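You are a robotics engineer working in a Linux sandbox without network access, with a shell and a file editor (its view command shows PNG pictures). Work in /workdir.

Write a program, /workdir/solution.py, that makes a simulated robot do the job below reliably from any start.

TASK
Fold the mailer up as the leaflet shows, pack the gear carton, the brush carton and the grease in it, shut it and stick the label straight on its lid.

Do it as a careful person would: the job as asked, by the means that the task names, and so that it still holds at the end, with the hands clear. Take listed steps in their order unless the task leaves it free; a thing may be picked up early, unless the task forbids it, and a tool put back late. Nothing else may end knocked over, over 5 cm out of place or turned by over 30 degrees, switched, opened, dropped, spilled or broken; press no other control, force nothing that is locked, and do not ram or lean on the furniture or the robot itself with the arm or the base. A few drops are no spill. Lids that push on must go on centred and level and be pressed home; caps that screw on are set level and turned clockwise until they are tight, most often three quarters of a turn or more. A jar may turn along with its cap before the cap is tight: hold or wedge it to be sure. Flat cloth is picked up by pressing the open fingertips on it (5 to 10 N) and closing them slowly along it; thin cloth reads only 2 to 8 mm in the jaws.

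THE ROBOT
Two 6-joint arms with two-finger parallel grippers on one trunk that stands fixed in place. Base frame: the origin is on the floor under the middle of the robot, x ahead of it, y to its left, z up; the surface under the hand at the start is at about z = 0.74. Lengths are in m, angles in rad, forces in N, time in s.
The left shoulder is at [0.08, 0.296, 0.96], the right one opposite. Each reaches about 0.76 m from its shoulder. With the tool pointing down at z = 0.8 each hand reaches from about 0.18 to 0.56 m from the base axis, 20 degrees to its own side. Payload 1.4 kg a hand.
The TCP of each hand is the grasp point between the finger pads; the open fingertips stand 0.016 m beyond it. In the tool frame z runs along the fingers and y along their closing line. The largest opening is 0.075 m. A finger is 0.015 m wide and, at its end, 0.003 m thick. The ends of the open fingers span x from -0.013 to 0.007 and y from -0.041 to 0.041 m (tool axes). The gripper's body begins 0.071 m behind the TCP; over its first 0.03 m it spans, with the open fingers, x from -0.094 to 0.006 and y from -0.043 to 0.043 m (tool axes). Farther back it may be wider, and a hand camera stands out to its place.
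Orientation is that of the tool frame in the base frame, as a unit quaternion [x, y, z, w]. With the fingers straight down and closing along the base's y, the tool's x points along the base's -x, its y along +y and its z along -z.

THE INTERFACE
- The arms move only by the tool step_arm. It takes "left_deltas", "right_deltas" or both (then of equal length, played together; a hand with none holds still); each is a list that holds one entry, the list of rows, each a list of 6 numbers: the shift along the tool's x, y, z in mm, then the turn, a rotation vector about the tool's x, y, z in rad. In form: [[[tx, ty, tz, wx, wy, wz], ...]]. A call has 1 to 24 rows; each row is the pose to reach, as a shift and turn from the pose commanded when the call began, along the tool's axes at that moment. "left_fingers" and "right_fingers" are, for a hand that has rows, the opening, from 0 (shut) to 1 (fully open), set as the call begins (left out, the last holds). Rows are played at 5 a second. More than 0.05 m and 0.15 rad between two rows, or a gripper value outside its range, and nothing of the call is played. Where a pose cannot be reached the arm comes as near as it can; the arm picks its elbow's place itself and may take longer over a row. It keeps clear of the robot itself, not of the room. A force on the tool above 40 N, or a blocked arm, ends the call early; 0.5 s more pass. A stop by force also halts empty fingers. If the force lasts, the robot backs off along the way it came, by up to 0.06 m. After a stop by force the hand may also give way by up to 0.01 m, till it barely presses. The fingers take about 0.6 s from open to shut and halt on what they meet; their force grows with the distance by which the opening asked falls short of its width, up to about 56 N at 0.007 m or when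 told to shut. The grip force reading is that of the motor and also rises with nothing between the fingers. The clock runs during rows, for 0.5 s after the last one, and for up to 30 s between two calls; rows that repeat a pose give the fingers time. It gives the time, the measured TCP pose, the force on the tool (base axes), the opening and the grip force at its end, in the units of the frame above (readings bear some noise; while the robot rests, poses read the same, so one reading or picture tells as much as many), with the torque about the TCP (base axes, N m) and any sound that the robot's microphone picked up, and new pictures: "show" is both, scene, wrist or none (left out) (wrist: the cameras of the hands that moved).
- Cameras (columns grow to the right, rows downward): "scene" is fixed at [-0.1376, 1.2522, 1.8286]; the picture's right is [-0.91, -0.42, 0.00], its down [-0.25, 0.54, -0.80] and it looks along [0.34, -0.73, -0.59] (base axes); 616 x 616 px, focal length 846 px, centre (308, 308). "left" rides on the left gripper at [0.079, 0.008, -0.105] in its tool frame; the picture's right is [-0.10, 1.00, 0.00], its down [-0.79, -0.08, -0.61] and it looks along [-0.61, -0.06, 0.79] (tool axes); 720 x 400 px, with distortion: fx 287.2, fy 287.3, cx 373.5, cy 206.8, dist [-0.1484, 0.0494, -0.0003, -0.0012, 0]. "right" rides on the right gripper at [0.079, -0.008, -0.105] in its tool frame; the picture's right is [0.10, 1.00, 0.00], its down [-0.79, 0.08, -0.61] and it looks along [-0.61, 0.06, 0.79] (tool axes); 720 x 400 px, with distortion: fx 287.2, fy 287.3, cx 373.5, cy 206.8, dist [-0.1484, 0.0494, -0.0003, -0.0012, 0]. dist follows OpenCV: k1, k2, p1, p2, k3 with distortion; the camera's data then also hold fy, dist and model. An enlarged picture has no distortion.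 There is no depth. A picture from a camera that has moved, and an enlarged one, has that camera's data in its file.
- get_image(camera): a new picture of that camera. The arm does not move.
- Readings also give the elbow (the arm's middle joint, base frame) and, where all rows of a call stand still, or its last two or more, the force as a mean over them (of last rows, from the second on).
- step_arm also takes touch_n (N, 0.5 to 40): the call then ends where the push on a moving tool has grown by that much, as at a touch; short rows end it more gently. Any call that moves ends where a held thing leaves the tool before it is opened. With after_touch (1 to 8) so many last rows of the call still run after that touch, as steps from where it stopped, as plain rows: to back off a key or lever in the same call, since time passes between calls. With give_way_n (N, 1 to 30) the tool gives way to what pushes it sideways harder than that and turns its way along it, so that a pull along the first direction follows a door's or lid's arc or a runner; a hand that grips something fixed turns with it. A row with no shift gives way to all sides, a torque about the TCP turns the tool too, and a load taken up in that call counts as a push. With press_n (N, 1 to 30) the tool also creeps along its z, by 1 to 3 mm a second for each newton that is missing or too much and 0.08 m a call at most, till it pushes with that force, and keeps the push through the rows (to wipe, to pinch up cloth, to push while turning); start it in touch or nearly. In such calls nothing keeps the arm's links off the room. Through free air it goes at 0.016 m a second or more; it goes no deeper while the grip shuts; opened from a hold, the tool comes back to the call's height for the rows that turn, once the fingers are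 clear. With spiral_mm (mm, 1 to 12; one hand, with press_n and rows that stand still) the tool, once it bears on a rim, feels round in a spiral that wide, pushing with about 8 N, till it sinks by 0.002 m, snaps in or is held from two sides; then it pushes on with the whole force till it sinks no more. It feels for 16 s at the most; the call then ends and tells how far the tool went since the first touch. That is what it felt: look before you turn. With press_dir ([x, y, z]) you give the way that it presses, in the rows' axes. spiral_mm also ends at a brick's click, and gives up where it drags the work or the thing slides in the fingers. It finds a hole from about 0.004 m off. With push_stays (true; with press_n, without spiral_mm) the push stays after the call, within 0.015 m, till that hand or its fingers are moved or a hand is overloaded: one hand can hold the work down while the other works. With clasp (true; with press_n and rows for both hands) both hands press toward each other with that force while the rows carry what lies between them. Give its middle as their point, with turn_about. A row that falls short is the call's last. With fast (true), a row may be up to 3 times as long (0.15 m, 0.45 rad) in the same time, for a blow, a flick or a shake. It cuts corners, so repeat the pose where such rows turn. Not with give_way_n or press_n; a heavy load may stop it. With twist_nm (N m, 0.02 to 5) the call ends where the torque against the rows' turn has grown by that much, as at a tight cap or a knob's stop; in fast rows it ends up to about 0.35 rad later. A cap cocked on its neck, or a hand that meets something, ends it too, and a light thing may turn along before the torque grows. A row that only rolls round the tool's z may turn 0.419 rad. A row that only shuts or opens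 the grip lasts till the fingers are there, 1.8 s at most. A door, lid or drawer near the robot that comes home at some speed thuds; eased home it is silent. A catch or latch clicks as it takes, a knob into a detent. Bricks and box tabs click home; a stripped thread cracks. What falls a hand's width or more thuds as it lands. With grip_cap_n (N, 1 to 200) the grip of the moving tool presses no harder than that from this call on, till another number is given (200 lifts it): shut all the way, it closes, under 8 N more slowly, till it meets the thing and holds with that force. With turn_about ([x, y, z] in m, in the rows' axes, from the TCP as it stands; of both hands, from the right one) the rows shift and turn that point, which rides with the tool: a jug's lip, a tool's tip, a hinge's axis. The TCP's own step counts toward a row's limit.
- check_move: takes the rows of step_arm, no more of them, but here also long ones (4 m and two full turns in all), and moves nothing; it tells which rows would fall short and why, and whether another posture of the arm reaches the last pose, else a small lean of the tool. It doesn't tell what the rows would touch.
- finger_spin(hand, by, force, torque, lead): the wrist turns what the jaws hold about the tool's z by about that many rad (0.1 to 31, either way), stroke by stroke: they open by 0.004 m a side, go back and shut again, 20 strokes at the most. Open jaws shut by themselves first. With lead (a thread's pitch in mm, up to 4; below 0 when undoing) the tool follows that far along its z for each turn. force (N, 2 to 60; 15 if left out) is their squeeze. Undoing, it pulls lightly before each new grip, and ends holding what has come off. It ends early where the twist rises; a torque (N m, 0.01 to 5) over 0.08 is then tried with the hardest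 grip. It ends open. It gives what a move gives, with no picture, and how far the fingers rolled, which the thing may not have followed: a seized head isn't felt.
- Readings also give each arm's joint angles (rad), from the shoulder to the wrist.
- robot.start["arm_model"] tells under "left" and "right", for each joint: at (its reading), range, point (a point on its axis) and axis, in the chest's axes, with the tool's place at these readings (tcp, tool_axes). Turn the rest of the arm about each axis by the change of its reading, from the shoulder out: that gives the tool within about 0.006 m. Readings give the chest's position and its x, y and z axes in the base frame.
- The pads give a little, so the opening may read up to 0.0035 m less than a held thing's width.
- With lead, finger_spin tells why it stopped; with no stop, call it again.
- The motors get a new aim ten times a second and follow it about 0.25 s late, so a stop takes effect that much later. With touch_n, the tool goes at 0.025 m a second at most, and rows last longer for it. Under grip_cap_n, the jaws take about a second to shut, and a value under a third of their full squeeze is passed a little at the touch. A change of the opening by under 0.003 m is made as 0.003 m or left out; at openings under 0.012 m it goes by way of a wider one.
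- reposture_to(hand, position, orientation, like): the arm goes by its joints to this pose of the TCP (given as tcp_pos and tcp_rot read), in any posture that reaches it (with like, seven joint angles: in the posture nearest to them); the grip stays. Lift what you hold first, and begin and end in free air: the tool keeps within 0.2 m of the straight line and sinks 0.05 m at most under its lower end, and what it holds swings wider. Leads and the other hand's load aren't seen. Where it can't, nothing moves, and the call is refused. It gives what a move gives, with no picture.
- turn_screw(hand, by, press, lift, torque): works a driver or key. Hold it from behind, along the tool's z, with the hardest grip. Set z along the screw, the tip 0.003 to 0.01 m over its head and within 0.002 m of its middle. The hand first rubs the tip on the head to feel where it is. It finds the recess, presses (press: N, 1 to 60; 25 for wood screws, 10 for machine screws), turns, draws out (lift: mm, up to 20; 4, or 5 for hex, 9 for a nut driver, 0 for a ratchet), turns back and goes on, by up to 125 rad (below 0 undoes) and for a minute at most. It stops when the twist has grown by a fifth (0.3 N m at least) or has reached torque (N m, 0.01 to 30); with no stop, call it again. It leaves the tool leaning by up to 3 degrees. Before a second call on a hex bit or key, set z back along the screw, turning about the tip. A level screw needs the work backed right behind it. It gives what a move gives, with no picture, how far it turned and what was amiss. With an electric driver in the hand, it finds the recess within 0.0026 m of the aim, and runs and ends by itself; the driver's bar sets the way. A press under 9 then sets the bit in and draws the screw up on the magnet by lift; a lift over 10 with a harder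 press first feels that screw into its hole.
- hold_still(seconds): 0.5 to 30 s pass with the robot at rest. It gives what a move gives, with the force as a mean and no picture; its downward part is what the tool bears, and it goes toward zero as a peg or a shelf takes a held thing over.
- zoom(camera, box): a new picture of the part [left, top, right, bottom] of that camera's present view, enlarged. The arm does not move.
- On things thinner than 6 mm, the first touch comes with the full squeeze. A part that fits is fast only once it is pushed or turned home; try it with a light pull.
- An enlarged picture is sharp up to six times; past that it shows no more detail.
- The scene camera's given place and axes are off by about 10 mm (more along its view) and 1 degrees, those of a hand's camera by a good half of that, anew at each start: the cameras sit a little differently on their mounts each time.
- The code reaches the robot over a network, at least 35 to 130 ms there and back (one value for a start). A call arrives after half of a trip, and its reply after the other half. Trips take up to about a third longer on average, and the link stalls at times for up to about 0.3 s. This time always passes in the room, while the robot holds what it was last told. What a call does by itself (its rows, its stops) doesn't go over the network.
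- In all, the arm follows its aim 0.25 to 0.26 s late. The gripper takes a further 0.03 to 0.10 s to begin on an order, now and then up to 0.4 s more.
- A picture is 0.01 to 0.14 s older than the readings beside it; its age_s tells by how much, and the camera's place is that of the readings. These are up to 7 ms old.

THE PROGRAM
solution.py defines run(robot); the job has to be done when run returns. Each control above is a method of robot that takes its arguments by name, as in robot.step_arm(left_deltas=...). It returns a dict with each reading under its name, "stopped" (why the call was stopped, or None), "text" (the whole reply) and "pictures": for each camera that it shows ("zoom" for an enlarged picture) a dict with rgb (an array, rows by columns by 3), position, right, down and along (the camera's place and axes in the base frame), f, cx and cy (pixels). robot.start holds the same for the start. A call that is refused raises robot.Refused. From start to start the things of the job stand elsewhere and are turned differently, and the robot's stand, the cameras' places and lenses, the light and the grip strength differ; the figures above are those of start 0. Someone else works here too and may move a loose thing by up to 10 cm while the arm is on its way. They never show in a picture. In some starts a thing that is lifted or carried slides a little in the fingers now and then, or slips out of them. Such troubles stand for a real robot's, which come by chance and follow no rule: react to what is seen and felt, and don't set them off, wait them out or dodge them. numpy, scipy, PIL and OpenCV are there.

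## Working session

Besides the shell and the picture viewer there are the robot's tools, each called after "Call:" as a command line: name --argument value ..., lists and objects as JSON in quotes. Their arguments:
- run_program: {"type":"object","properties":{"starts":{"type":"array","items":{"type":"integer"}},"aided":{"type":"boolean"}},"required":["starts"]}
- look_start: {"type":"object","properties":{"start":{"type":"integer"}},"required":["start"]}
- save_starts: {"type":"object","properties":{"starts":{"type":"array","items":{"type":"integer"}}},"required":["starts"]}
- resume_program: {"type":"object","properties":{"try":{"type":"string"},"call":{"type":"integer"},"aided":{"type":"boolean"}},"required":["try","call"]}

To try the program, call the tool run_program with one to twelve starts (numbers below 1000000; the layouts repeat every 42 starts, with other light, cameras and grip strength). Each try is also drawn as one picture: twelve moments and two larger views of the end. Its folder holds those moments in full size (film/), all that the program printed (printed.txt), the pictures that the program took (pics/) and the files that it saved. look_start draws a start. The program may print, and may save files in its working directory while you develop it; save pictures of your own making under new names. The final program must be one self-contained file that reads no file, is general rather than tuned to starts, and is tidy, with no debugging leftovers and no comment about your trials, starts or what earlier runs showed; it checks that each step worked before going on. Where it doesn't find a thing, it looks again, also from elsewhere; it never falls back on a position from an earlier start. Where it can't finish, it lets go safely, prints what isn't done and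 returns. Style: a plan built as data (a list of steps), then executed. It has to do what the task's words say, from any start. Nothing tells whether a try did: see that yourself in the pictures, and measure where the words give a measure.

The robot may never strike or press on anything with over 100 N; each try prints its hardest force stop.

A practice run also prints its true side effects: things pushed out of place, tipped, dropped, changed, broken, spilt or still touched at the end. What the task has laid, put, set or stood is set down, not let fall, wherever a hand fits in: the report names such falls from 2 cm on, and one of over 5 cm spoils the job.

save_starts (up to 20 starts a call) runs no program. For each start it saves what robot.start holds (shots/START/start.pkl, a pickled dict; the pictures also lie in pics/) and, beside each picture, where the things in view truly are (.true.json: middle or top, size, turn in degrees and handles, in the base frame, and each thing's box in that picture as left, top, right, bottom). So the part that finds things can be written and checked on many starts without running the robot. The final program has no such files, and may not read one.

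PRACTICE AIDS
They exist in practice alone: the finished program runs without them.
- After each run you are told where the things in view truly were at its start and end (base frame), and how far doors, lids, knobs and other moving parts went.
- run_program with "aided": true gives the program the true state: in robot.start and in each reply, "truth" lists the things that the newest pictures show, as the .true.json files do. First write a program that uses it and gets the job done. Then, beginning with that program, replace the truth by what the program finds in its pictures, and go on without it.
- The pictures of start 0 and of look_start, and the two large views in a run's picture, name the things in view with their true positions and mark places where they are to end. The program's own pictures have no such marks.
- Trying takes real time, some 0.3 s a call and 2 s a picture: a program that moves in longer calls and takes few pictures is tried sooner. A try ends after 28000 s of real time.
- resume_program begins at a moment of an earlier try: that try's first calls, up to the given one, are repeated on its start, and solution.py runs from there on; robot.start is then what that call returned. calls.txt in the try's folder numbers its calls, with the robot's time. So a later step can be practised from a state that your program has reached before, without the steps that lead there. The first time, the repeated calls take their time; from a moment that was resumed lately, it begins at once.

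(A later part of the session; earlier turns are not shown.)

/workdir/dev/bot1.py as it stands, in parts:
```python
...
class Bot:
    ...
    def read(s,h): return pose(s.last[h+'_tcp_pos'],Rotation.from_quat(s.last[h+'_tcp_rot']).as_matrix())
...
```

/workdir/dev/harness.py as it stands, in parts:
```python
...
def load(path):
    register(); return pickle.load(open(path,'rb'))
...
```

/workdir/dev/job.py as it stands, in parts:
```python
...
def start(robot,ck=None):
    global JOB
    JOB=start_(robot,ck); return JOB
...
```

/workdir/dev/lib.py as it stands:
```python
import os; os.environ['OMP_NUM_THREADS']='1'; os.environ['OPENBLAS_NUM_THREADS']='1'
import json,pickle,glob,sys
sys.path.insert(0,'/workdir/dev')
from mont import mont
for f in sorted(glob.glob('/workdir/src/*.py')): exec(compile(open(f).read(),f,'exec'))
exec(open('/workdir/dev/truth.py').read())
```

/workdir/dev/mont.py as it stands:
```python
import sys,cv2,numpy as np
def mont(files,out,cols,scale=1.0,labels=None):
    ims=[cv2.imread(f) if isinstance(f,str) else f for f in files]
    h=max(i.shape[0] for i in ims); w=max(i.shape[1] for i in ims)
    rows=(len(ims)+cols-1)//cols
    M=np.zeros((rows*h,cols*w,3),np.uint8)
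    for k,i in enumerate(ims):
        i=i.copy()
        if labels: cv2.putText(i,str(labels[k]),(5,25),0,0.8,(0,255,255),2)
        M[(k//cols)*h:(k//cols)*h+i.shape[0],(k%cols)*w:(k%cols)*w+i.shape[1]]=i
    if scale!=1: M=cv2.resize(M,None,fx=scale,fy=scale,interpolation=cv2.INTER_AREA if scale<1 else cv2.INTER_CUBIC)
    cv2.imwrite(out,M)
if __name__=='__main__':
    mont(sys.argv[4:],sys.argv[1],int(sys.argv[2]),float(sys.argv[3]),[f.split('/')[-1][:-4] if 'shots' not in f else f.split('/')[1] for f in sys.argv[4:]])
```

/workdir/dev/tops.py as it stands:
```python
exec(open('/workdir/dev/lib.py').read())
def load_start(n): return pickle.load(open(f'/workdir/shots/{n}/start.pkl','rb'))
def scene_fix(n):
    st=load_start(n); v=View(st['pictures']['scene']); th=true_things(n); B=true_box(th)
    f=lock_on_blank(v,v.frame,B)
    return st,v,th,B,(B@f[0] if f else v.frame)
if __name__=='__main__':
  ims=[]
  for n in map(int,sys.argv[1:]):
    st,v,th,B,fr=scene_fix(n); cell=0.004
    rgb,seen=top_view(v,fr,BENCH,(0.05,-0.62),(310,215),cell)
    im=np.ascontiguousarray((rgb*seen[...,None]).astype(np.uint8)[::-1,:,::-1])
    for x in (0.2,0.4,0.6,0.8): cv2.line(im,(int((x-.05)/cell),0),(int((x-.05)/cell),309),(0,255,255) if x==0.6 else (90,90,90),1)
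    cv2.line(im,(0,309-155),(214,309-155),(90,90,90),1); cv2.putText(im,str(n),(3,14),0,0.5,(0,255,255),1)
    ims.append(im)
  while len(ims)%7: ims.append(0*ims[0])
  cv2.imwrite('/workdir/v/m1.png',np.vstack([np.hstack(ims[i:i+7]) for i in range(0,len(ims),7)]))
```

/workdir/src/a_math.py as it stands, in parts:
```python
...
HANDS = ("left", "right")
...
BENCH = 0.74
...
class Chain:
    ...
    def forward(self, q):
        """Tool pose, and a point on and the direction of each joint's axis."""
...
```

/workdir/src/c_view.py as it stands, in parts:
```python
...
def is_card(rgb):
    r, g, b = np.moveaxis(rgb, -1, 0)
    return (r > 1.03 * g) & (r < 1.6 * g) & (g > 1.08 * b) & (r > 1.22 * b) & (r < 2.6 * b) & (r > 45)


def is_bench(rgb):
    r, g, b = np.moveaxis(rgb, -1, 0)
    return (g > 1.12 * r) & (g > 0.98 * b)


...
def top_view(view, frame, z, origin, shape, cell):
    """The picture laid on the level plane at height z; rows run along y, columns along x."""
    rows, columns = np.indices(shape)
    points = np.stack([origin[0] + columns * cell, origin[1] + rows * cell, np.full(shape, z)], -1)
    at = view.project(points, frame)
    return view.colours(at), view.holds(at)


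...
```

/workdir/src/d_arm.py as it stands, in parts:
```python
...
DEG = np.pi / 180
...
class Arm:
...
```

```bash
cd /workdir; python3 dev/tops.py $(seq 0 20) && cp v/m1.png v/topsA.png; python3 dev/tops.py $(seq 21 41) && cp v/m1.png v/topsB.png; cat dev/kin.py dev/coll.py
```

```text
exec(open('/workdir/dev/lib.py').read()); exec(open('/workdir/dev/coll.py').read()); CX,CZ=pickle.load(open('/workdir/dev/coll3.pkl','rb'))
st=pickle.load(open('/workdir/shots/25/start.pkl','rb')); arms={h:Arm(h,st) for h in HANDS}
def ik(ch,T):
    """closed form seed, wrist point"""
    S=ch.point[0]; 
    best=(None,-9)
    w=apply(T,[-0.044,0,-0.2]); j1=np.arctan2(w[1]-S[1],w[0]-S[0])
    q=np.array([j1,0.4,1.4,1.0,1.57,0.0])
    R=turn(UP*-j1)@T[:3,:3]; z=R[:,2]
    q[4]=1.571+np.arcsin(np.clip(z[1],-1,1))*SG
    for j6 in (0,1.4,-1.4):
        q[5]=j6; qq,m=ch.solve(T,q)
        if m>best[1] and m!=-1: best=(qq,m)
        if m>0: break
    return best
ch=arms['right'].chain; q=np.array([0,0.4,1.4,1.0,1.57+.3,0]); SG=np.sign(ch.forward(q)[0][1,2])
def clear(h,tip):
    a=arms[h]; q,m=ik(a.chain,tip@inverse(TIP))
    if q is None: return None,-99,None
    c=cloud(a.chain,q,CX); n=len(HC)
    bench=min((c[0][n:,2]-c[1][n:]).min(),c[0][n-129:n,2].min())-BENCH
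    return q,min(m*100,body_gap(c,CZ)*1000,bench*1000+15),c
def boxpose(x,y,yaw): return flat_pose(x,y,(yaw-90)*DEG,BENCH+CARD/2)
def wall_pinch(x,face,pitch,theta,r=37):
    """tip pose in box frame pinching the front wall; face=+1 faces +X"""
    up=hand_at(1,x,-56.5,r+1.4,(-90*face,pitch,0))
    return hinge(np.array([0,-56.5*MM,0]),[-1,0,0],(theta-90)*DEG)@up
def why(h,tip,q0=None):
    a=arms[h]
    if q0 is None: q,m=ik(a.chain,tip@inverse(TIP))
    else:
        q,m=a.chain.solve(tip@inverse(TIP),q0)
        if m==-1: q=None
    if q is None: return (-99,'x'),None,None
    c=cloud(a.chain,q,CX); n=len(HC)
    bench=(c[0][n:,2]-c[1][n:]).min()-BENCH
    mm=np.minimum(q-a.chain.low,a.chain.high-q)
    return min((m*200,str(mm.argmin()+1)),(body_gap(c,CZ)*1000,'p'),(bench*1000+15,'b')),q,c
def margin(B,moves,every=1):
    """moves: list of Move in box frame"""
    q={}; c={}; worst=(99,' ')
    for mv in moves:
        P={h:waypoints(p) for h,p in mv.paths.items()}
        n=max(map(len,P.values()),default=0)
        for k in sorted(set(range(0,n,every))|({n-1} if n else set())):
            for h,p in P.items():
                w,q[h],c[h]=why(h,B@p[min(k,len(p)-1)][0],q.get(h)); worst=min(worst,(w[0],h[0]+w[1]))
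                if worst[0]<-9: return (-9,worst[1])
            if len(c)==2: worst=min(worst,(arm_gap(*c.values())*1000,'aa'))
    return worst
def table(moves,W,xs=(0.34,0.39,0.44),ys=(-0.06,0.04),every=3):
    print('yaw ',' | '.join(' '.join(f'{w:4d}' for w in W) for y in ys))
    for x in xs: print(x,' | '.join(' '.join("%2.0f%-2s"%margin(boxpose(x,y,w),moves,every) for w in W) for y in ys))
def gaps(angles,tip,width):
    pts=apply(tip,np.vstack([finger_points(width)[::2],apply(inverse(TIP),HC[-129:])])); hi=apply(inverse(tip),pts)[:,2]<-0.025
    out={'bench':pts[hi,2].min()*1e3+1.4}
    for n,F in panel_frames(angles).items():
        p=apply(inverse(F),pts)*1e3; o=np.array(PANELS[n][3],np.float32)
        p=p[(np.abs(p[:,2])<15)&(p[:,:2]>o.min(0)-15).all(1)&(p[:,:2]<o.max(0)+15).all(1)]
        if len(p): out[n]=min(np.hypot(max(0,-cv2.pointPolygonTest(o,(float(a),float(b)),True)),c) for a,b,c in p)-1.4
    return ' '.join(f"{''.join(w[0] for w in k.split()) if ' ' in k else k}={v:.0f}" for k,v in out.items() if v<12)
from scipy import ndimage
DM={}
for n_,(*_,o_) in PANELS.items():
    o_=np.array(o_); lo_=o_.min(0)-40; im_=np.ones((o_.max(0)+40-lo_).astype(int)[::-1]+1,np.uint8); cv2.fillPoly(im_,[np.round((o_-lo_)*16).astype(np.int32)],0,shift=4); DM[n_]=(lo_,ndimage.distance_transform_edt(im_))
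def _dense(x,y,z,step=7):
    g=np.stack(np.meshgrid(*[np.linspace(a,b,max(2,int(abs(b-a)/step)+1)) for a,b in(x,y,z)]),-1).reshape(-1,3); lo,hi=g.min(0),g.max(0)
    return g[((g==lo)|(g==hi)).sum(1)>=1]*MM
BODY=np.vstack([_dense((-95,8),(-45,45),(-87,-117),10),_dense((64,98),(-22,22),(-104,-138),9),_dense((0,62),(-8,8),(-125,-140),9),_dense((-78,-10),(-32,32),(-125,-230),16)])
_FP={}
def hand_pts(width):
    if width not in _FP: _FP[width]=np.vstack([finger_points(width),BODY])
    return _FP[width]
def pgaps(frames,tip,width,skip=(),above=0):
    P=hand_pts(width); P=P[P[:,2]<=-above*MM]; pts=apply(tip,P); out={}
    for n,F in frames.items():
        if n in skip: continue
        p=apply(inverse(F),pts)*1e3; lo,D=DM[n]; ij=np.round(p[:,:2]-lo).astype(int); ok=(ij>=0).all(1)&(ij<D.shape[::-1]).all(1)&(np.abs(p[:,2])<40)
        if ok.any(): out[n]=np.hypot(D[ij[ok,1],ij[ok,0]],p[ok,2]).min()-1.4
    out['bench']=pts[P[:,2]<-0.025,2].min()*1e3+1.4
    return out
def short(k): return ''.join(w[0] for w in k.split()) if ' ' in k else k
def gaps(angles,tip,width,lim=12): return ' '.join(f"{short(k)}={v:.0f}" for k,v in pgaps(panel_frames(angles),tip,width).items() if v<lim)
def best_stances(hand,keys,boxes,other=None,grid=None,smooth=0.12,cap=40,width=0.0,gain=3):
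    """keys: list of (label, angles, tipfunc(axes)->tip, contact panels)"""
    grid=grid or [(f,p,r) for f in range(-120,121,30) for p in (-15,0,15,30,45) for r in range(-45,61,15)]
    oc=[why(other[0],B@other[1])[2] for B in boxes] if other else None
    S=[];Wy=[]
    for lab,ang,fn,skip in keys:
        fr=panel_frames(ang); row=[];wy=[]
        for ax in grid:
            tip=fn(ax)
            if tip is None: row.append(-99); wy.append('-'); continue
            g=pgaps(fr,tip,width,skip); k=min(g,key=g.get); m=(g[k]*gain,short(k))
            if m[0]>10:
                for i,B in enumerate(boxes):
                    w,q,c=why(hand,B@tip); m=min(m,w)
                    if m[0]<10: break
                    if oc: m=min(m,(arm_gap(c,oc[i])*1e3,'aa'))
            row.append(min(m[0],cap)); wy.append(m[1])
        S.append(np.array(row)); Wy.append(wy)
    R=np.array([hand_axes(1,*a) for a in grid]); D=np.degrees(np.arccos(np.clip((np.einsum('aij,bij->ab',R,R)-1)/2,-1,1)))
    cost=[(cap-s)**2/cap for s in S]; acc=cost[0]; back=[]
    for c in cost[1:]:
        t=acc[:,None]+smooth*D**2/40; back.append(t.argmin(0)); acc=t.min(0)+c
    i=acc.argmin(); seq=[i]
    for b in back[::-1]: i=b[i]; seq.append(i)
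    for (lab,*_),i,s,wy in zip(keys,seq[::-1],S,Wy): print(lab,grid[i],f'{s[i]:.0f}{wy[i]} (best {s.max():.0f}, n {int((s>=min(cap,30)).sum())})')
    lo=np.min(S,0); print('const:',' '.join(f"{grid[i]}:{lo[i]:.0f}".replace(', ',',') for i in np.argsort(-lo,kind='stable')[:30] if lo[i]>=20))
def _hand_cloud():
    pts=[finger_points(0.03)[::5]]
    box=lambda x,y,z,n=4: np.stack(np.meshgrid(np.linspace(*x,n),np.linspace(*y,n),np.linspace(*z,3)),-1).reshape(-1,3)*MM
    pts+=[box((-95,8),(-45,45),(-87,-117),5),box((62,100),(-20,20),(-103,-143),3),box((0,62),(-5,5),(-125,-135),3)]
    return apply(TIP,np.vstack(pts))
HC=_hand_cloud()
def cloud(chain,q,x):
    T,p,ax=chain.forward(q); t=np.linspace(0,1,6)[:,None]
    F4=pose(p[3],np.c_[np.cross(ax[3],ax[4]),ax[3],ax[4]]); F5=pose(p[4],np.c_[np.cross(ax[4],ax[5]),ax[4],ax[5]])
    out=[apply(T,HC)]; r=[x[0]]*len(HC)
    for k,F in enumerate((F4,F4,F5,F5)):
        a=x[3+7*k:10+7*k]; out.append(apply(F,a[:3]+t*(a[3:6]-a[:3]))); r+=[a[6]]*6
    out.append(p[3]+np.linspace(0,1,12)[:,None]*(p[2]-p[3])); r+=[x[1]]*12
    out.append(p[5]+t*(apply(T,[-0.044,0,-0.1])-p[5])); r+=[x[2]]*6
    return np.vstack(out),np.array(r)
def arm_gap(a,b):
    from scipy.spatial.distance import cdist
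    return (cdist(a[0],b[0])-a[1][:,None]-b[1][None]).min()
def body_gap(s,z):
    p,r=s
    d=np.stack([p[:,0]-z[0],np.abs(p[:,1])-z[1],np.maximum(p[:,2]-z[2],z[3]-p[:,2])],1); slab=np.linalg.norm(d.clip(0),axis=1)+d.max(1).clip(None,0)
    base=np.linalg.norm(np.c_[p[:,0]-z[4],np.abs(p[:,1])-0.296,(p[:,2]-z[5]).clip(0)],axis=1)-z[6]
    return min((slab-r).min(),(base-r).min())
```

View /workdir/v/topsA.png

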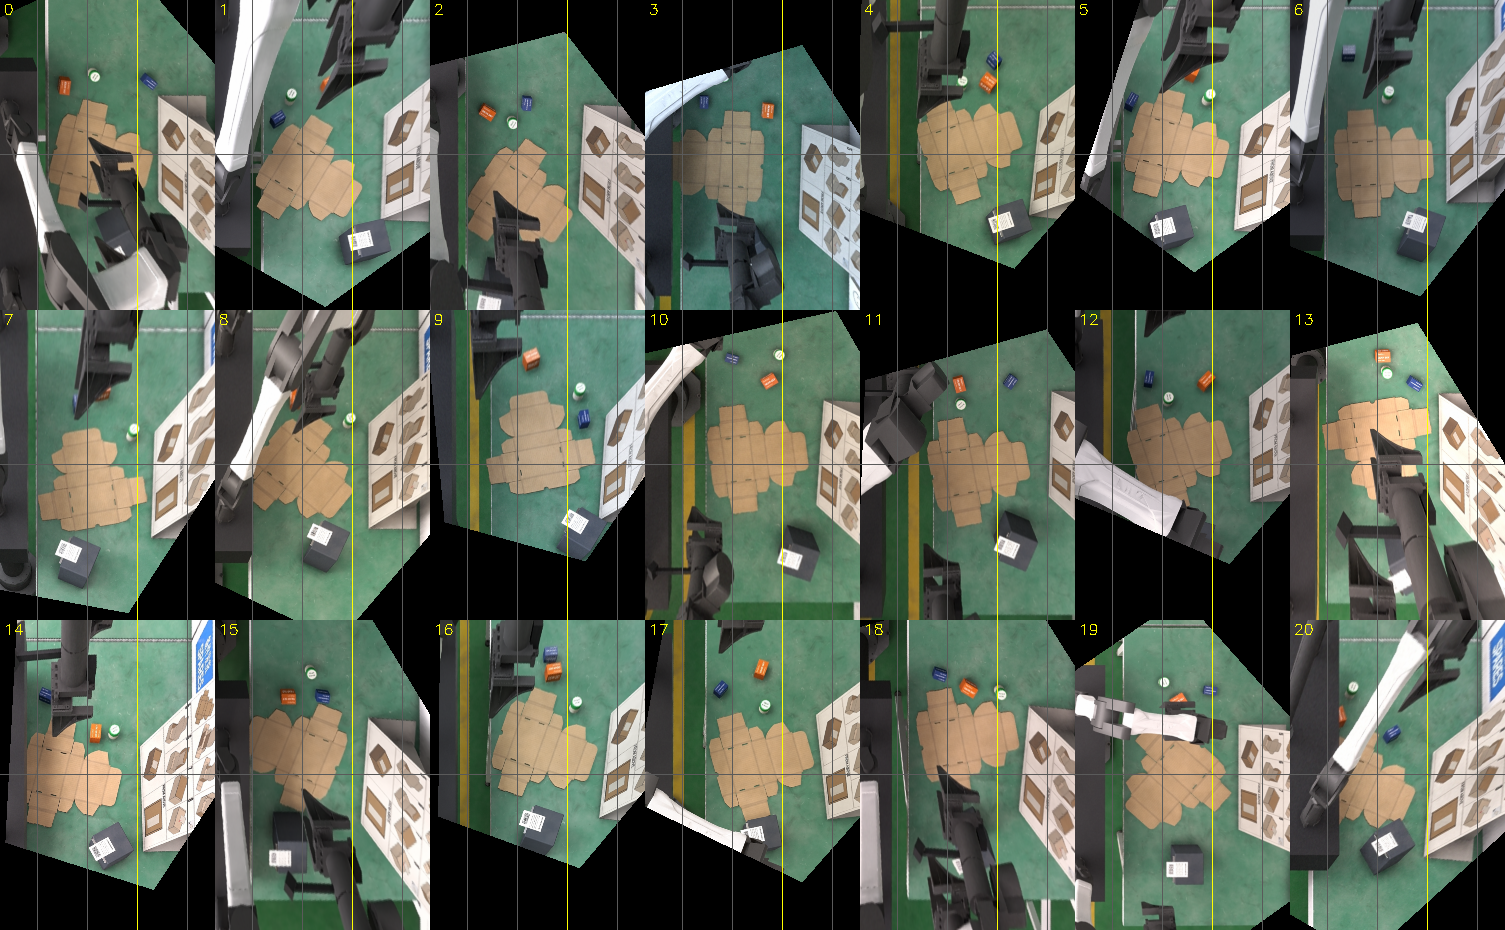

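View /workdir/v/topsB.png

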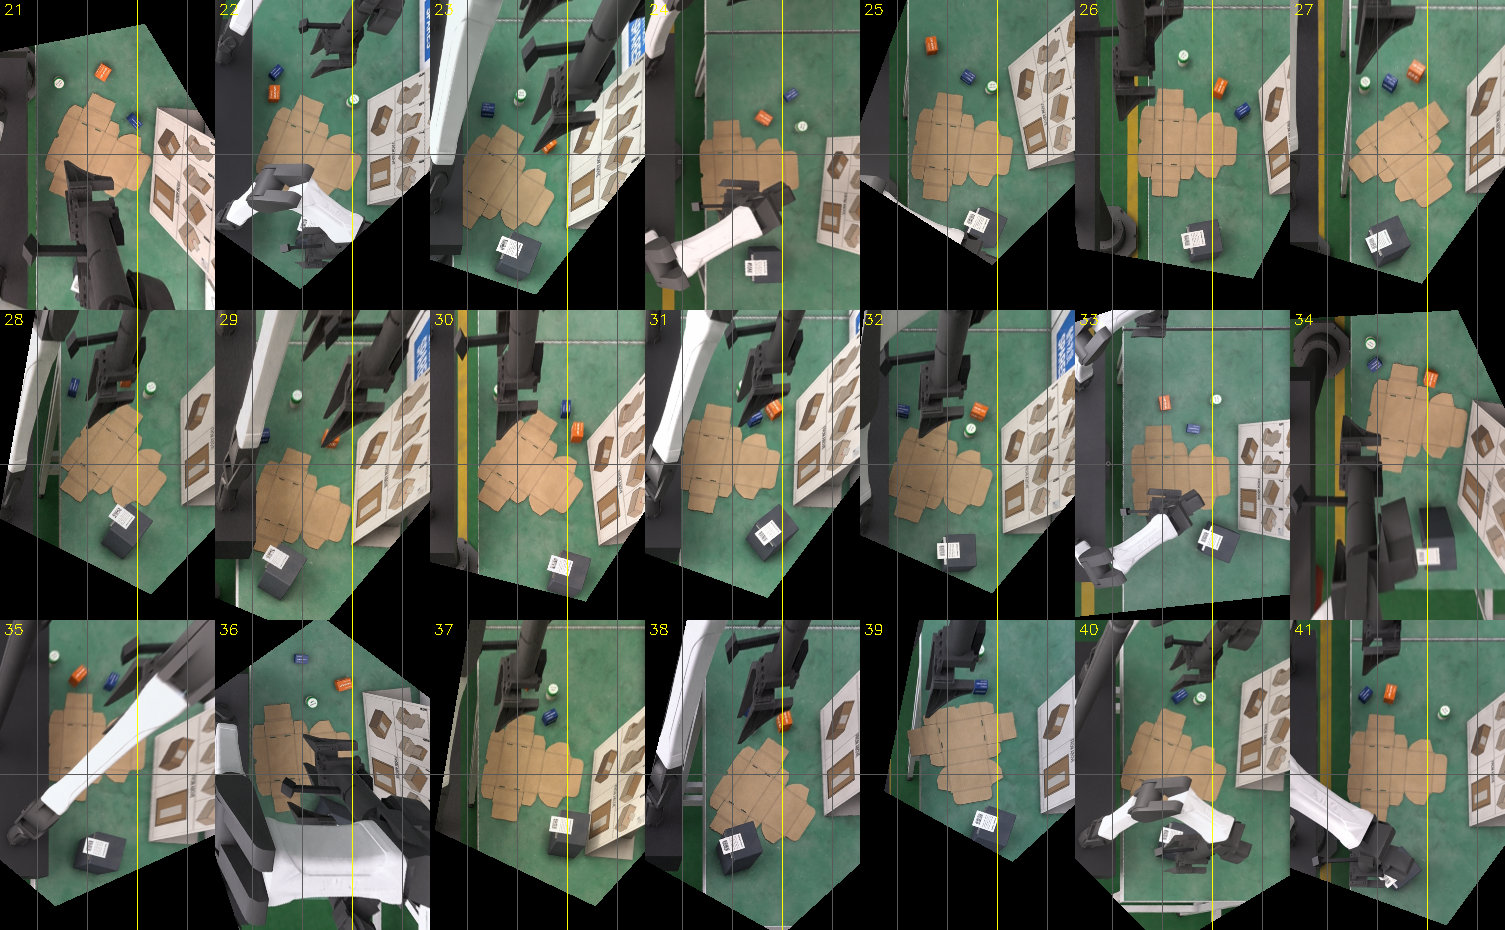

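```bash
cd /workdir; for d in runs/020_start10 runs/020_start41; do ls -l --time-style=full-iso $d $d/pics | awk '{print $7,$9}' | grep -v json | sed -n '1,14p;$p' | tr '\n' ';'; echo; done; ls runs | head -30 | tr '\n' ' '; ls runs/054_start25 runs/054_start25/pics | tr '\n' ' '; cat runs/054_start25/pics/*zoom.json | head -30 | tr -d '\n '
```

```text
 ; ;00:00:00.000000000 calls.txt;23:20:19.559524514 film;00:00:00.000000000 film.png;23:20:11.794687286 fr.pkl;23:18:47.163977787 pics;23:18:47.133817774 printed.txt;23:18:46.822594779 solution.py; ; ; ;00:00:00.000000000 000_left.png;00:00:00.000000000 000_right.png;00:00:00.000000000 000_scene.png;
 ; ;00:00:00.000000000 calls.txt;23:20:20.039524493 film;00:00:00.000000000 film.png;23:20:12.681816199 fr.pkl;23:18:46.615528688 pics;23:18:46.583844107 printed.txt;23:18:46.263299708 solution.py; ; ; ;00:00:00.000000000 000_left.png;00:00:00.000000000 000_right.png;00:00:00.000000000 000_scene.png;
004_start14 005_start33 006_start7 007_start7 008_start10 008_start25 008_start41 009_start41 010_start41 011_start41 012_start41 013_start41 014_start41 015_start41 016_start41 017_start41 018_start41 019_start41 020_start10 020_start41 021_start25 022_start25 023_start25 024_start25 025_start25 026_start25 027_start25 028_start25 029_start25 030_start25 runs/054_start25: calls.txt ck_packed.pkl ck_wings.pkl film film.png log.txt pics printed.txt solution.py  runs/054_start25/pics: 233_zoom.json 233_zoom.png 244_scene.json 244_scene.png 280_scene.json 280_scene.png 281_zoom.json 281_zoom.png 291_zoom.json 291_zoom.png 296_scene.json 296_scene.png 307_zoom.json 307_zoom.png {"position":[0.153,-0.4165,1.6919],"right":[0.8416,-0.5401,0.0],"down":[-0.4482,-0.6985,-0.5578],"along":[0.3013,0.4695,-0.83],"f":2188.8,"cx":432.3,"cy":276.9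,"age_s":0.043}{"position":[0.153,-0.4165,1.6919],"right":[0.8416,-0.5401,0.0],"down":[-0.4482,-0.6985,-0.5578],"along":[0.3013,0.4695,-0.83],"f":2092.8,"cx":413.4,"cy":131.0,"age_s":0.036}{"position":[0.153,-0.4165,1.6919],"right":[0.8416,-0.5401,0.0],"down":[-0.4482,-0.6985,-0.5578],"along":[0.3013,0.4695,-0.83],"f":1793.8,"cx":398.3,"cy":156.3,"age_s":0.021}{"position":[0.153,-0.4165,1.6919],"right":[0.8416,-0.5401,0.0],"down":[-0.4482,-0.6985,-0.5578],"along":[0.3013,0.4695,-0.83],"f":1800.6,"cx":404.5,"cy":155.7,"age_s":0.04}
```

```bash
cd /workdir; python3 - <<'E'
exec(open('/workdir/dev/lib.py').read())
st=pickle.load(open('shots/25/start.pkl','rb'))
print(st['arm_model']['left']); print(st['arm_model']['right']['range'])
print(pickle.load(open('dev/coll3.pkl','rb')))
for n in (0,5,25,41,126):
    s=pickle.load(open(f'shots/{n}/start.pkl','rb')); a=Arm('left',s); print(s['chest position'],a.chain.forward(np.array([0,0,np.pi/2,0,np.pi/2,0]))[0][:3].round(4).ravel(), a.mount[:3,3])
E
```

```text
{'at': [-0.86097, 0.40369, 0.0, 1.43065, 1.30044, 1.58074, -0.86027], 'range': [[-2.58309, 3.01942], [-1.53589, 2.05949], [0.0, 0.0], [0.03491, 3.05433], [-1.53589, 1.53589], [0.03491, 3.10669], [-2.05949, 2.05949]], 'point': [[0.06, 0.3, -0.0409], [0.0731, 0.3152, 0.0], [0.0731, 0.3152, 0.0], [0.1406, 0.3938, 0.2428], [0.305, 0.5851, 0.2369], [0.331, 0.6155, 0.1631], [0.3052, 0.5859, 0.1276]], 'axis': [[0.0, 0.0, -1.0], [-0.7585, 0.6517, 0.0], [0.0, 0.0, 0.0], [-0.7585, 0.6517, 0.0], [-0.7585, 0.6517, 0.0], [0.6516, 0.7585, 0.0068], [0.0032, -0.0116, 0.9999]], 'slides': [False, False, False, False, False, False, False], 'tcp': [0.2608, 0.5874, -0.0033], 'tool_axes': [[-1.0, -0.0008, 0.0031], [-0.0008, 0.9999, 0.0116], [-0.0032, 0.0116, -0.9999]]}
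[[-2.58309, 3.01942], [-1.53589, 2.05949], [0.0, 0.0], [0.03491, 3.05433], [-1.53589, 1.53589], [0.03491, 3.10669], [-2.05949, 2.05949]]
(array([ 0.  ,  0.05, -0.  , -0.  , -0.01,  0.  , -0.01,  0.01, -0.01,  0.03,  0.06,  0.02,  0.03,  0.06, -0.  ,  0.08,  0.03, -0.01, -0.05,  0.02, -0.02,  0.07,  0.01,  0.01,  0.  , -0.05, -0.07,
       -0.03, -0.05, -0.01,  0.01]), array([0.21, 0.38, 0.87, 0.87, 0.07, 0.99, 0.04]))
[0.0, 0.0002, 0.9601] [-0.    0.    1.    0.57  0.    1.   -0.    0.3  -1.    0.   -0.    1.24] [ 0.08  0.01 -0.1 ]
[-0.0001, -0.0, 0.9599] [ 0.    0.    1.    0.57 -0.    1.   -0.    0.3  -1.   -0.    0.    1.24] [ 0.08  0.01 -0.1 ]
[-0.0, -0.0001, 0.96] [-0.    0.    1.    0.57 -0.    1.   -0.    0.3  -1.   -0.   -0.    1.24] [ 0.08  0.01 -0.1 ]
[0.0002, 0.0, 0.9599] [ 0.    0.    1.    0.57 -0.    1.   -0.    0.3  -1.   -0.    0.    1.24] [ 0.08  0.01 -0.1 ]
[-0.0001, -0.0, 0.96] [ 0.    0.    1.    0.57  0.    1.   -0.    0.3  -1.    0.    0.    1.24] [ 0.08  0.01 -0.1 ]
```

```bash
cd /workdir; python3 dev/mont.py v/m1.png 3 0.8 shots/14/pics/000_scene.png shots/29/pics/000_scene.png shots/21/pics/000_scene.png shots/9/pics/000_scene.png shots/33/pics/000_scene.png shots/37/pics/000_scene.png; python3 - <<'E'
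exec(open('/workdir/dev/lib.py').read())
for n in range(42):
    st=pickle.load(open(f'shots/{n}/start.pkl','rb')); print(n,np.round(st['pictures']['scene']['position'],2),end='; ')
E
```

```text
0 [-0.14  1.25  1.83]; 1 [ 0.05 -0.7   1.38]; 2 [0.18 0.61 1.41]; 3 [0.24 0.52 1.67]; 4 [ 0.23 -0.6   1.47]; 5 [ 0.04 -0.66  1.39]; 6 [ 0.05 -1.02  1.5 ]; 7 [ 0.2  -0.82  1.37]; 8 [-0.16 -1.17  1.9 ]; 9 [ 0.29 -0.72  1.36]; 10 [0.33 0.66 1.68]; 11 [0.34 0.71 1.57]; 12 [ 0.2  -0.52  1.59]; 13 [0.24 0.81 1.36]; 14 [ 0.26 -0.62  1.51]; 15 [-0.    1.4   1.74]; 16 [ 0.22 -0.64  1.39]; 17 [ 0.24 -0.47  1.63]; 18 [0.08 1.39 1.74]; 19 [0.11 0.37 2.08]; 20 [-0.44 -1.24  1.73]; 21 [0.21 0.68 1.48]; 22 [-0.12 -0.57  1.9 ]; 23 [ 0.1  -0.76  1.39]; 24 [ 0.15 -0.06  1.8 ]; 25 [ 0.15 -0.42  1.69]; 26 [ 0.37 -0.69  1.51]; 27 [ 0.19 -0.78  1.39]; 28 [ 0.07 -0.91  1.54]; 29 [-0.11 -1.12  1.51]; 30 [ 0.27 -0.82  1.45]; 31 [ 0.   -1.    1.55]; 32 [ 0.18 -0.63  1.53]; 33 [0.11 0.02 2.12]; 34 [0.35 0.92 1.45]; 35 [-0.22 -0.54  1.43]; 36 [0.07 0.59 1.53]; 37 [ 0.11 -0.9   1.61]; 38 [-0.06 -1.03  1.53]; 39 [ 0.16 -0.61  1.4 ]; 40 [-0.36 -0.71  2.18]; 41 [ 0.25 -0.58  1.63]; 
```

View /workdir/v/m1.png

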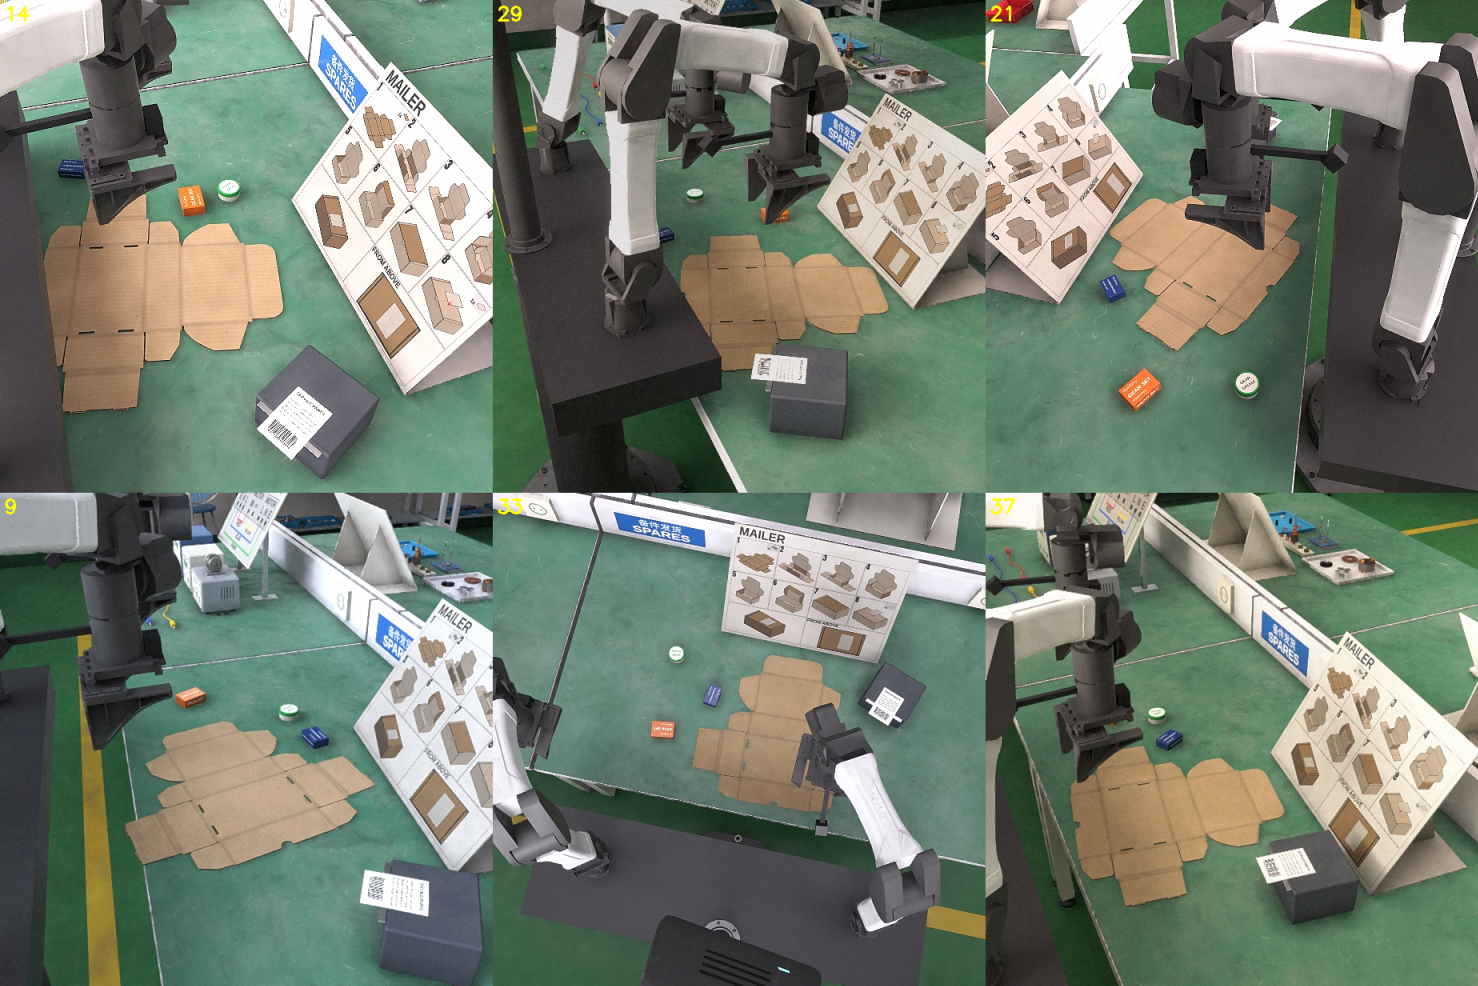

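```bash
cd /workdir; cat > dev/t16.py <<'E'
exec(open('/workdir/dev/tops.py').read().split("if __name__")[0])
def is_white(rgb): return (rgb.min(-1)>0.72*rgb.max(-1))&(rgb.max(-1)>110)
def best_line(mask,origin,cell,angles):
    r,c=np.nonzero(mask); p=np.c_[origin[0]+c*cell,origin[1]+r*cell]; best=(0,)
    for a in angles:
        d=p@[np.cos(a),np.sin(a)]; h=np.convolve(np.bincount((d/cell).astype(int).clip(0),minlength=5),[1,1,1],'same'); k=h.argmax()
        if h[k]>best[0]: on=np.abs(d/cell-k-.5)<1.5; best=(h[k],a,d[on].mean(),np.sort(p[on]@[-np.sin(a),np.cos(a)]))
    return best
out={}
for n in range(42):
    st,v,th,B,fr=scene_fix(n); cell=0.002; o=(0.1,-0.6)
    rgb,seen=top_view(v,fr,BENCH,o,(600,370),cell); W=is_white(rgb)&seen; G=is_bench(rgb)&seen
    sh=lambda m,k:np.roll(m,-k,1)
    m=W&~sh(W,-1)&sh(W,2)&sh(W,4)&sh(G,-3)&sh(G,-6); m[:,:200]=0
    L=best_line(m,o,cell,np.radians(np.arange(-20,20,.5)))
    r=rgb[...,0]; ridge=(r>sh(r,3)+12)&(r>sh(r,-3)+20)&(r>=sh(r,1))&(r>=sh(r,-1))&sh(G,4)&sh(G,8)&sh(seen,-4)&~is_card(rgb); ridge[:,140:]=0
    E=best_line(ridge,o,cell,np.radians(np.arange(-20,20,.5)))
    print(n,'leaf',L[0],round(L[1]/DEG,1),round(L[2],3),L[3][[2,-3]].round(3),round(L[3][-3]-L[3][2],3),'edge',E[0],round(E[1]/DEG,1),round(E[2],3),'diff',round(L[2]-E[2],3))
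    out[n]=(L[1],L[2],L[3][2],L[3][-3],E[0],E[1],E[2])
pickle.dump(out,open('/workdir/dev/leaf.pkl','wb'))
E
python3 dev/t16.py
```

```text
0 leaf 214 0.0 0.68 [-0.18  0.32] 0.5 edge 234 0.0 0.24 diff 0.44
1 leaf 148 -2.0 0.714 [-0.23  0.45] 0.67 edge 220 0.0 0.24 diff 0.473
2 leaf 217 -3.0 0.652 [-0.22  0.23] 0.447 edge 397 0.0 0.192 diff 0.46
3 leaf 210 -2.0 0.672 [-0.27  0.14] 0.41 edge 174 0.0 0.192 diff 0.48
4 leaf 216 -6.0 0.745 [-0.15  0.64] 0.786 edge 201 0.0 0.291 diff 0.454
5 leaf 122 -3.5 0.699 [-0.26  0.36] 0.617 edge 136 0.0 0.241 diff 0.458
6 leaf 209 0.0 0.672 [-0.18  0.57] 0.754 edge 298 0.0 0.19 diff 0.482
7 leaf 127 -2.0 0.657 [-0.26  0.52] 0.78 edge 487 0.0 0.193 diff 0.465
8 leaf 192 -0.5 0.661 [-0.53  0.32] 0.856 edge 46 -3.5 0.215 diff 0.446
9 leaf 201 -4.0 0.736 [-0.15  0.24] 0.393 edge 254 0.5 0.293 diff 0.442
10 leaf 217 -4.5 0.741 [-0.17  0.49] 0.658 edge 222 0.0 0.292 diff 0.449
11 leaf 229 -2.0 0.805 [-0.54  0.38] 0.921 edge 160 0.0 0.342 diff 0.463
12 leaf 213 0.5 0.748 [-0.15  0.27] 0.416 edge 151 0.0 0.291 diff 0.458
13 leaf 50 12.0 0.589 [-0.45 -0.02] 0.435 edge 450 0.0 0.193 diff 0.396
14 leaf 123 2.0 0.61 [-0.32  0.26] 0.578 edge 8 -20.0 0.002 diff 0.607
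15 leaf 172 -4.5 0.64 [-0.14  0.47] 0.608 edge 398 0.0 0.191 diff 0.448
16 leaf 210 -6.5 0.738 [-0.08  0.5 ] 0.584 edge 178 0.0 0.292 diff 0.446
17 leaf 219 6.0 0.753 [-0.26  0.26] 0.513 edge 353 0.0 0.292 diff 0.461
18 leaf 201 -5.5 0.693 [-0.08  0.35] 0.432 edge 518 0.0 0.241 diff 0.452
19 leaf 202 0.0 0.7 [-0.53  0.33] 0.858 edge 379 0.0 0.241 diff 0.459
20 leaf 135 -4.0 0.603 [-0.28  0.35] 0.628 edge 52 -3.0 0.161 diff 0.442
21 leaf 161 -4.5 0.659 [-0.14  0.24] 0.375 edge 404 0.0 0.193 diff 0.467
22 leaf 212 -0.5 0.657 [-0.19  0.22] 0.414 edge 4 -16.0 0.255 diff 0.402
23 leaf 184 -2.5 0.604 [-0.26  0.54] 0.803 edge 24 -6.5 0.187 diff 0.417
24 leaf 242 -6.0 0.765 [-0.27  0.63] 0.901 edge 359 0.0 0.291 diff 0.474
25 leaf 212 11.5 0.695 [-0.2   0.28] 0.472 edge 320 0.0 0.241 diff 0.454
26 leaf 204 6.0 0.804 [-0.24  0.16] 0.4 edge 159 0.0 0.342 diff 0.462
27 leaf 172 -1.0 0.75 [-0.13  0.52] 0.652 edge 430 0.0 0.291 diff 0.459
28 leaf 207 0.5 0.771 [-0.16  0.33] 0.494 edge 282 0.0 0.291 diff 0.48
29 leaf 121 -3.0 0.609 [-0.37  0.12] 0.495 edge 39 0.0 0.14 diff 0.469
30 leaf 166 6.5 0.68 [-0.4   0.01] 0.409 edge 424 0.0 0.242 diff 0.438
31 leaf 161 -1.5 0.643 [-0.14  0.23] 0.374 edge 35 -4.5 0.219 diff 0.425
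32 leaf 222 0.5 0.615 [-0.27  0.51] 0.786 edge 3 6.5 0.322 diff 0.292
33 leaf 150 0.0 0.7 [-0.52  0.15] 0.676 edge 445 0.0 0.242 diff 0.458
34 leaf 149 -9.0 0.731 [-0.04  0.44] 0.484 edge 179 0.0 0.292 diff 0.439
35 leaf 199 -3.5 0.655 [-0.22  0.16] 0.389 edge 19 -5.5 0.228 diff 0.427
36 leaf 166 5.0 0.666 [-0.05  0.38] 0.43 edge 145 0.0 0.192 diff 0.474
37 leaf 106 -2.0 0.689 [-0.47  0.37] 0.839 edge 299 0.0 0.242 diff 0.447
38 leaf 223 2.0 0.757 [-0.21  0.52] 0.728 edge 409 0.0 0.29 diff 0.467
39 leaf 211 2.0 0.766 [-0.18  0.23] 0.412 edge 252 0.0 0.291 diff 0.475
40 leaf 223 -4.0 0.69 [-0.03  0.46] 0.496 edge 290 0.0 0.241 diff 0.449
41 leaf 209 1.5 0.76 [-0.22  0.19] 0.41 edge 214 0.0 0.292 diff 0.468/workdir/dev/t16.py:7: RuntimeWarning: Mean of empty slice.
  if h[k]>best[0]: on=np.abs(d/cell-k-.5)<1.5; best=(h[k],a,d[on].mean(),np.sort(p[on]@[-np.sin(a),np.cos(a)]))
numpy/_core/_methods.py:144: RuntimeWarning: invalid value encountered in scalar divide
  ret = ret.dtype.type(ret / rcount)
```

```bash
cd /workdir; python3 - <<'E'
exec(open('/workdir/dev/lib.py').read())
np.set_printoptions(precision=4,suppress=True)
st=pickle.load(open('shots/25/start.pkl','rb'))
for h in HANDS:
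    a=Arm(h,st); T,p,ax=a.chain.forward(np.array([0,0,np.pi/2,0,np.pi/2,0])); print(h); print(np.c_[p,ax]); print(T[:3])
CX,CZ=pickle.load(open('dev/coll3.pkl','rb')); print(CX[:3],CX[3:].reshape(-1,7),CZ)
E
grep -l coll3 dev/*.py; grep -h "pickle.load\|dump" dev/t[3-9].py dev/t1[0-3].py | cut -c1-220; ls runs/*/*.pkl | head -20
```

```text
left
[[ 0.0601  0.2999  0.9191  0.      0.     -1.    ]
 [ 0.0801  0.2999  0.96    0.0002  1.      0.    ]
 [ 0.08    0.2999  1.224   0.0002  1.      0.    ]
 [ 0.3251  0.2998  1.284   0.0002  1.      0.    ]
 [ 0.3992  0.2999  1.3235  0.      0.0001  1.    ]
 [ 0.4344  0.2998  1.284  -1.      0.0001  0.0001]]
[[-0.0001  0.0001  1.      0.5654]
 [-0.      1.     -0.0001  0.2998]
 [-1.     -0.     -0.0001  1.24  ]]
right
[[ 0.0599 -0.3001  0.9191  0.      0.      1.    ]
 [ 0.08   -0.3001  0.96    0.0002  1.      0.    ]
 [ 0.08   -0.3001  1.224   0.0002  1.     -0.    ]
 [ 0.3249 -0.3001  1.284   0.0002  1.     -0.    ]
 [ 0.3989 -0.3002  1.3235  0.     -0.     -1.    ]
 [ 0.4342 -0.3002  1.284   1.     -0.0001  0.    ]]
[[ 0.0001  0.0001  1.      0.5652]
 [ 0.      1.     -0.0001 -0.3002]
 [-1.      0.      0.0001  1.24  ]]
[ 0.0019  0.0451 -0.0018] [[-0.0038 -0.0127  0.0023 -0.0063  0.0146 -0.0123  0.0328]
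 [ 0.0644  0.0228  0.0314  0.0638 -0.0003  0.0794  0.0274]
 [-0.0079 -0.0523  0.0246 -0.0206  0.0667  0.0084  0.0093]
 [ 0.0004 -0.0469 -0.0696 -0.0271 -0.0544 -0.007   0.0061]] [0.2061 0.3782 0.8681 0.87   0.0676 0.9897 0.0352]
dev/dry.py
dev/kin.py
dev/t8.py
dev/t9.py
out=pickle.load(open('dev/cal1.pkl','rb'))
pickle.dump([(S[0],S[3]) for S in sets],open('dev/calx.pkl','wb'))
    st,log=pickle.load(open(f'runs/008_start{s}/log.pkl','rb'))
    st=pickle.load(open(f'shots/{s}/start.pkl','rb')); B=true_box(true_things(s)); o=[]
st=pickle.load(open('shots/41/start.pkl','rb')); A={h:Arm(h,st) for h in HANDS}
JL=pickle.load(open(glob.glob('runs/018*/jl.pkl')[0],'rb'))
    out=pickle.load(open(f'runs/020_start{s}/fr.pkl','rb')); st=pickle.load(open(f'shots/{s}/start.pkl','rb'))
    st=pickle.load(open(f'shots/{s}/start.pkl','rb')); th=true_things(s); B=true_box(th)
exec(open('/workdir/dev/lib.py').read()); exec(open('/workdir/dev/coll.py').read()); CX,CZ=pickle.load(open('/workdir/dev/coll3.pkl','rb'))
st=pickle.load(open('shots/25/start.pkl','rb')); arms={h:Arm(h,st) for h in HANDS}
st=pickle.load(open('shots/25/start.pkl','rb')); C={h:Arm(h,st).chain for h in HANDS}
S,free=pickle.load(open('dev/coll2.pkl','rb'))
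pickle.dump((v[:n],v[n:]),open('dev/coll3.pkl','wb'))
runs/007_start7/log.pkl
runs/008_start10/log.pkl
runs/008_start25/log.pkl
runs/008_start41/log.pkl
runs/010_start41/spy.pkl
runs/012_start41/spy.pkl
runs/013_start41/spy.pkl
runs/014_start41/spy.pkl
runs/015_start41/spy.pkl
runs/018_start41/jl.pkl
runs/019_start41/jl.pkl
runs/020_start10/fr.pkl
runs/020_start41/fr.pkl
runs/025_start25/ck_back1.pkl
runs/025_start25/ck_moved.pkl
runs/026_start25/coll.pkl
runs/027_start25/ck_moved.pkl
runs/028_start25/ck_back1.pkl
runs/028_start25/ck_moved.pkl
runs/029_start25/ck_moved.pkl
```

```bash
cd /workdir; cat dev/t9.py; sed -n 1,30p dev/t8.py | cut -c1-260; tail -30 runs/026_start25/solution.py | cut -c1-240; python3 - <<'E'
import pickle
d=pickle.load(open('runs/026_start25/coll.pkl','rb')); print(len(d)); print(str(d[0])[:600]); 
E
```

```text
exec(open('/workdir/dev/lib.py').read()); exec(open('/workdir/dev/coll.py').read())
from scipy.optimize import least_squares
st=pickle.load(open('shots/25/start.pkl','rb')); C={h:Arm(h,st).chain for h in HANDS}
S,free=pickle.load(open('dev/coll2.pkl','rb'))
T,p,ax=C['left'].forward(np.array([0,0.5,1.2,1.0,1.57,0]))
F4=pose(p[3],np.c_[np.cross(ax[3],ax[4]),ax[3],ax[4]]); F5=pose(p[4],np.c_[np.cross(ax[4],ax[5]),ax[4],ax[5]])
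a=apply(inverse(F4),p[4]); b=apply(inverse(F5),p[5]); print(a,b)
x0=np.r_[0.008,0.036,0.04, 0,-0.02,0,0,0.02,0,0.04, a-[0,0,0.02],a+[0,0,0.02],0.04, 0,-0.02,0,0,0.02,0,0.04, b-[0,0,0.02],b+[0,0,0.02],0.04]
z0=np.array([0.15,0.38,0.89,0.8,0.06,0.96,0.05]); n=len(x0)
def res(v):
    x,z=v[:n],v[n:]
    return np.r_[[arm_gap(cloud(C['right'],q,x),cloud(C['left'],ql,x)) for q,ql in S['arm']],[body_gap(cloud(C['left'],q,x),z) for q,_ in S['body']],[min(0,body_gap(cloud(C['left'],q,x),z)) for q,_ in free['body']],(x-x0)*0.1,(z-z0)*0.02]
v=least_squares(res,np.r_[x0,z0],loss='soft_l1',f_scale=0.004,max_nfev=30).x; r=res(v)*1e3; m=len(S['arm']); k=len(S['body'])
print((v*1e3).round()); print(r[:m].std(),np.sort(r[:m])[[0,3,10,-10,-3,-1]].round(1)); print(r[m:m+k].std(),np.sort(r[m:m+k])[[0,3,10,-10,-3,-1]].round(1))
pickle.dump((v[:n],v[n:]),open('dev/coll3.pkl','wb'))
exec(open('/workdir/dev/lib.py').read()); exec(open('/workdir/dev/coll.py').read()); CX,CZ=pickle.load(open('/workdir/dev/coll3.pkl','rb'))
st=pickle.load(open('shots/25/start.pkl','rb')); arms={h:Arm(h,st) for h in HANDS}
class J: angles={}
def marg(h,B,path):
    a=arms[h]; q=np.array([0.3*a.side,0.3,1.3,1.0,1.57,0]); m=9; g=9
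    for t,_ in waypoints(path):
        q,mm=a.joints_for(B@t,q); m=min(m,mm)
        if mm<0: return -9
        g=min(g,body_gap(cloud(a.chain,q,CX),CZ))
    return min(m*100,g*1000)
s=-1
g=hand_at(s,-85,0,0,BRIDGE,CORNER)
for name,H in (('back30',[raised(g,60),g]+[tilted(56.5,-a)@g for a in (15,30)]),('front50',[raised(g,60),g]+[tilted(-56.5,a)@g for a in (25,50)])):
    print(name,' yaw -10..50')
    for x in (0.28,0.32,0.36,0.40,0.44):
        print(x,'  |  '.join(' '.join(f"{marg('right',B,H):3.0f}" for B in (flat_pose(x,y,(w-90)*DEG,0.7414) for w in range(-10,60,10))) for y in (-0.1,0,0.08)))
    if getattr(robot,'fake',0)==2 or robot.start['t']>0:
        job=load(ck); job.spy=Spy(robot,job.n); job.rig.robot=job.spy; job.rig.reply=robot.start
        if getattr(robot,'fake',0): robot.adopt(job.rig)
        return job
    job=Job(robot); job.survey.sv=View(robot.start['pictures']['scene']); return job

def run(robot):
    job=start(robot); rig=job.rig; rnd=np.random.default_rng(1); data=[]
    def probe(name,poses,kind):
        arm=rig.arms[name]; q=arm.q_command; rows=[]; cur=arm.command; qs=[]
        for T in poses:
            for k in np.linspace(0,1,8)[1:]:
                q,m=arm.chain.solve(blend(cur,T,k),q)
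                if m<0.03: return False
            cur=T; qs.append(q); rows.append((twist(inverse(arm.command)@T)/[MM,MM,MM,1,1,1]).tolist())
        try: r=robot.check_move(**{name+'_deltas':[rows]})
        except robot.Refused as e: r={'text':'REF '+str(e)}
        data.append((kind,name,poses,qs,{h:a.q_command for h,a in rig.arms.items()},r['text'])); return True
    n=0
    while n<110:
        name='left'; R=tool_axes(rnd.uniform(-130,70),rnd.uniform(0,55),rnd.uniform(-110,90)); y=rnd.uniform(-0.12,0.38); z=rnd.uniform(0.765,0.93)
        n+=probe(name,[pose([x,y,z],R) for x in np.linspace(0.44,0.2,13)],'body')
    for hold in (hand_at(1,86,0,40,(-90,32,0)),hand_at(1,-40,-56,70,(-90,30,0)),hand_at(1,0,0,60,(0,10,-20)),hand_at(1,0,0,60,(-60,0,0))):
        go(job,{'left':[raised(hold,40),hold]},fingers={'left':0.03}); n=0; c=rig.arms['left'].command[:3,3]; tries=0
        while n<50 and tries<3000:
            tries+=1
            R=tool_axes(rnd.uniform(-20,120),rnd.uniform(0,45),rnd.uniform(-30,170)); a=rnd.uniform(-150,-50)*DEG; d=np.array([np.cos(a),np.sin(a),0]); z=rnd.uniform(-0.03,0.07); e=rnd.uniform(-0.05,0.05,3)*[1,0,0]
            n+=probe('right',[pose(c+e+d*r+UP*z,R) for r in np.linspace(0.26,0.0,14)],'arm')
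    pickle.dump(data,open('coll.pkl','wb'))
    for d in data[:3]+data[-2:]: say(d[-1][:600])
310
('body', 'left', [array([[-0.85049487,  0.51177187,  0.12144146,  0.44      ],
       [ 0.23588819,  0.57748065, -0.78158356,  0.35432472],
       [-0.47012257, -0.6360862 , -0.61186527,  0.81645219],
       [ 0.        ,  0.        ,  0.        ,  1.        ]]), array([[-0.85049487,  0.51177187,  0.12144146,  0.42      ],
       [ 0.23588819,  0.57748065, -0.78158356,  0.35432472],
       [-0.47012257, -0.6360862 , -0.61186527,  0.81645219],
       [ 0.        ,  0.        ,  0.        ,  1.        ]]), array([[-0.85049487,  0.51177187,  0.12144146,  0.4       ],
       [ 0.23588819,  0.57748
```

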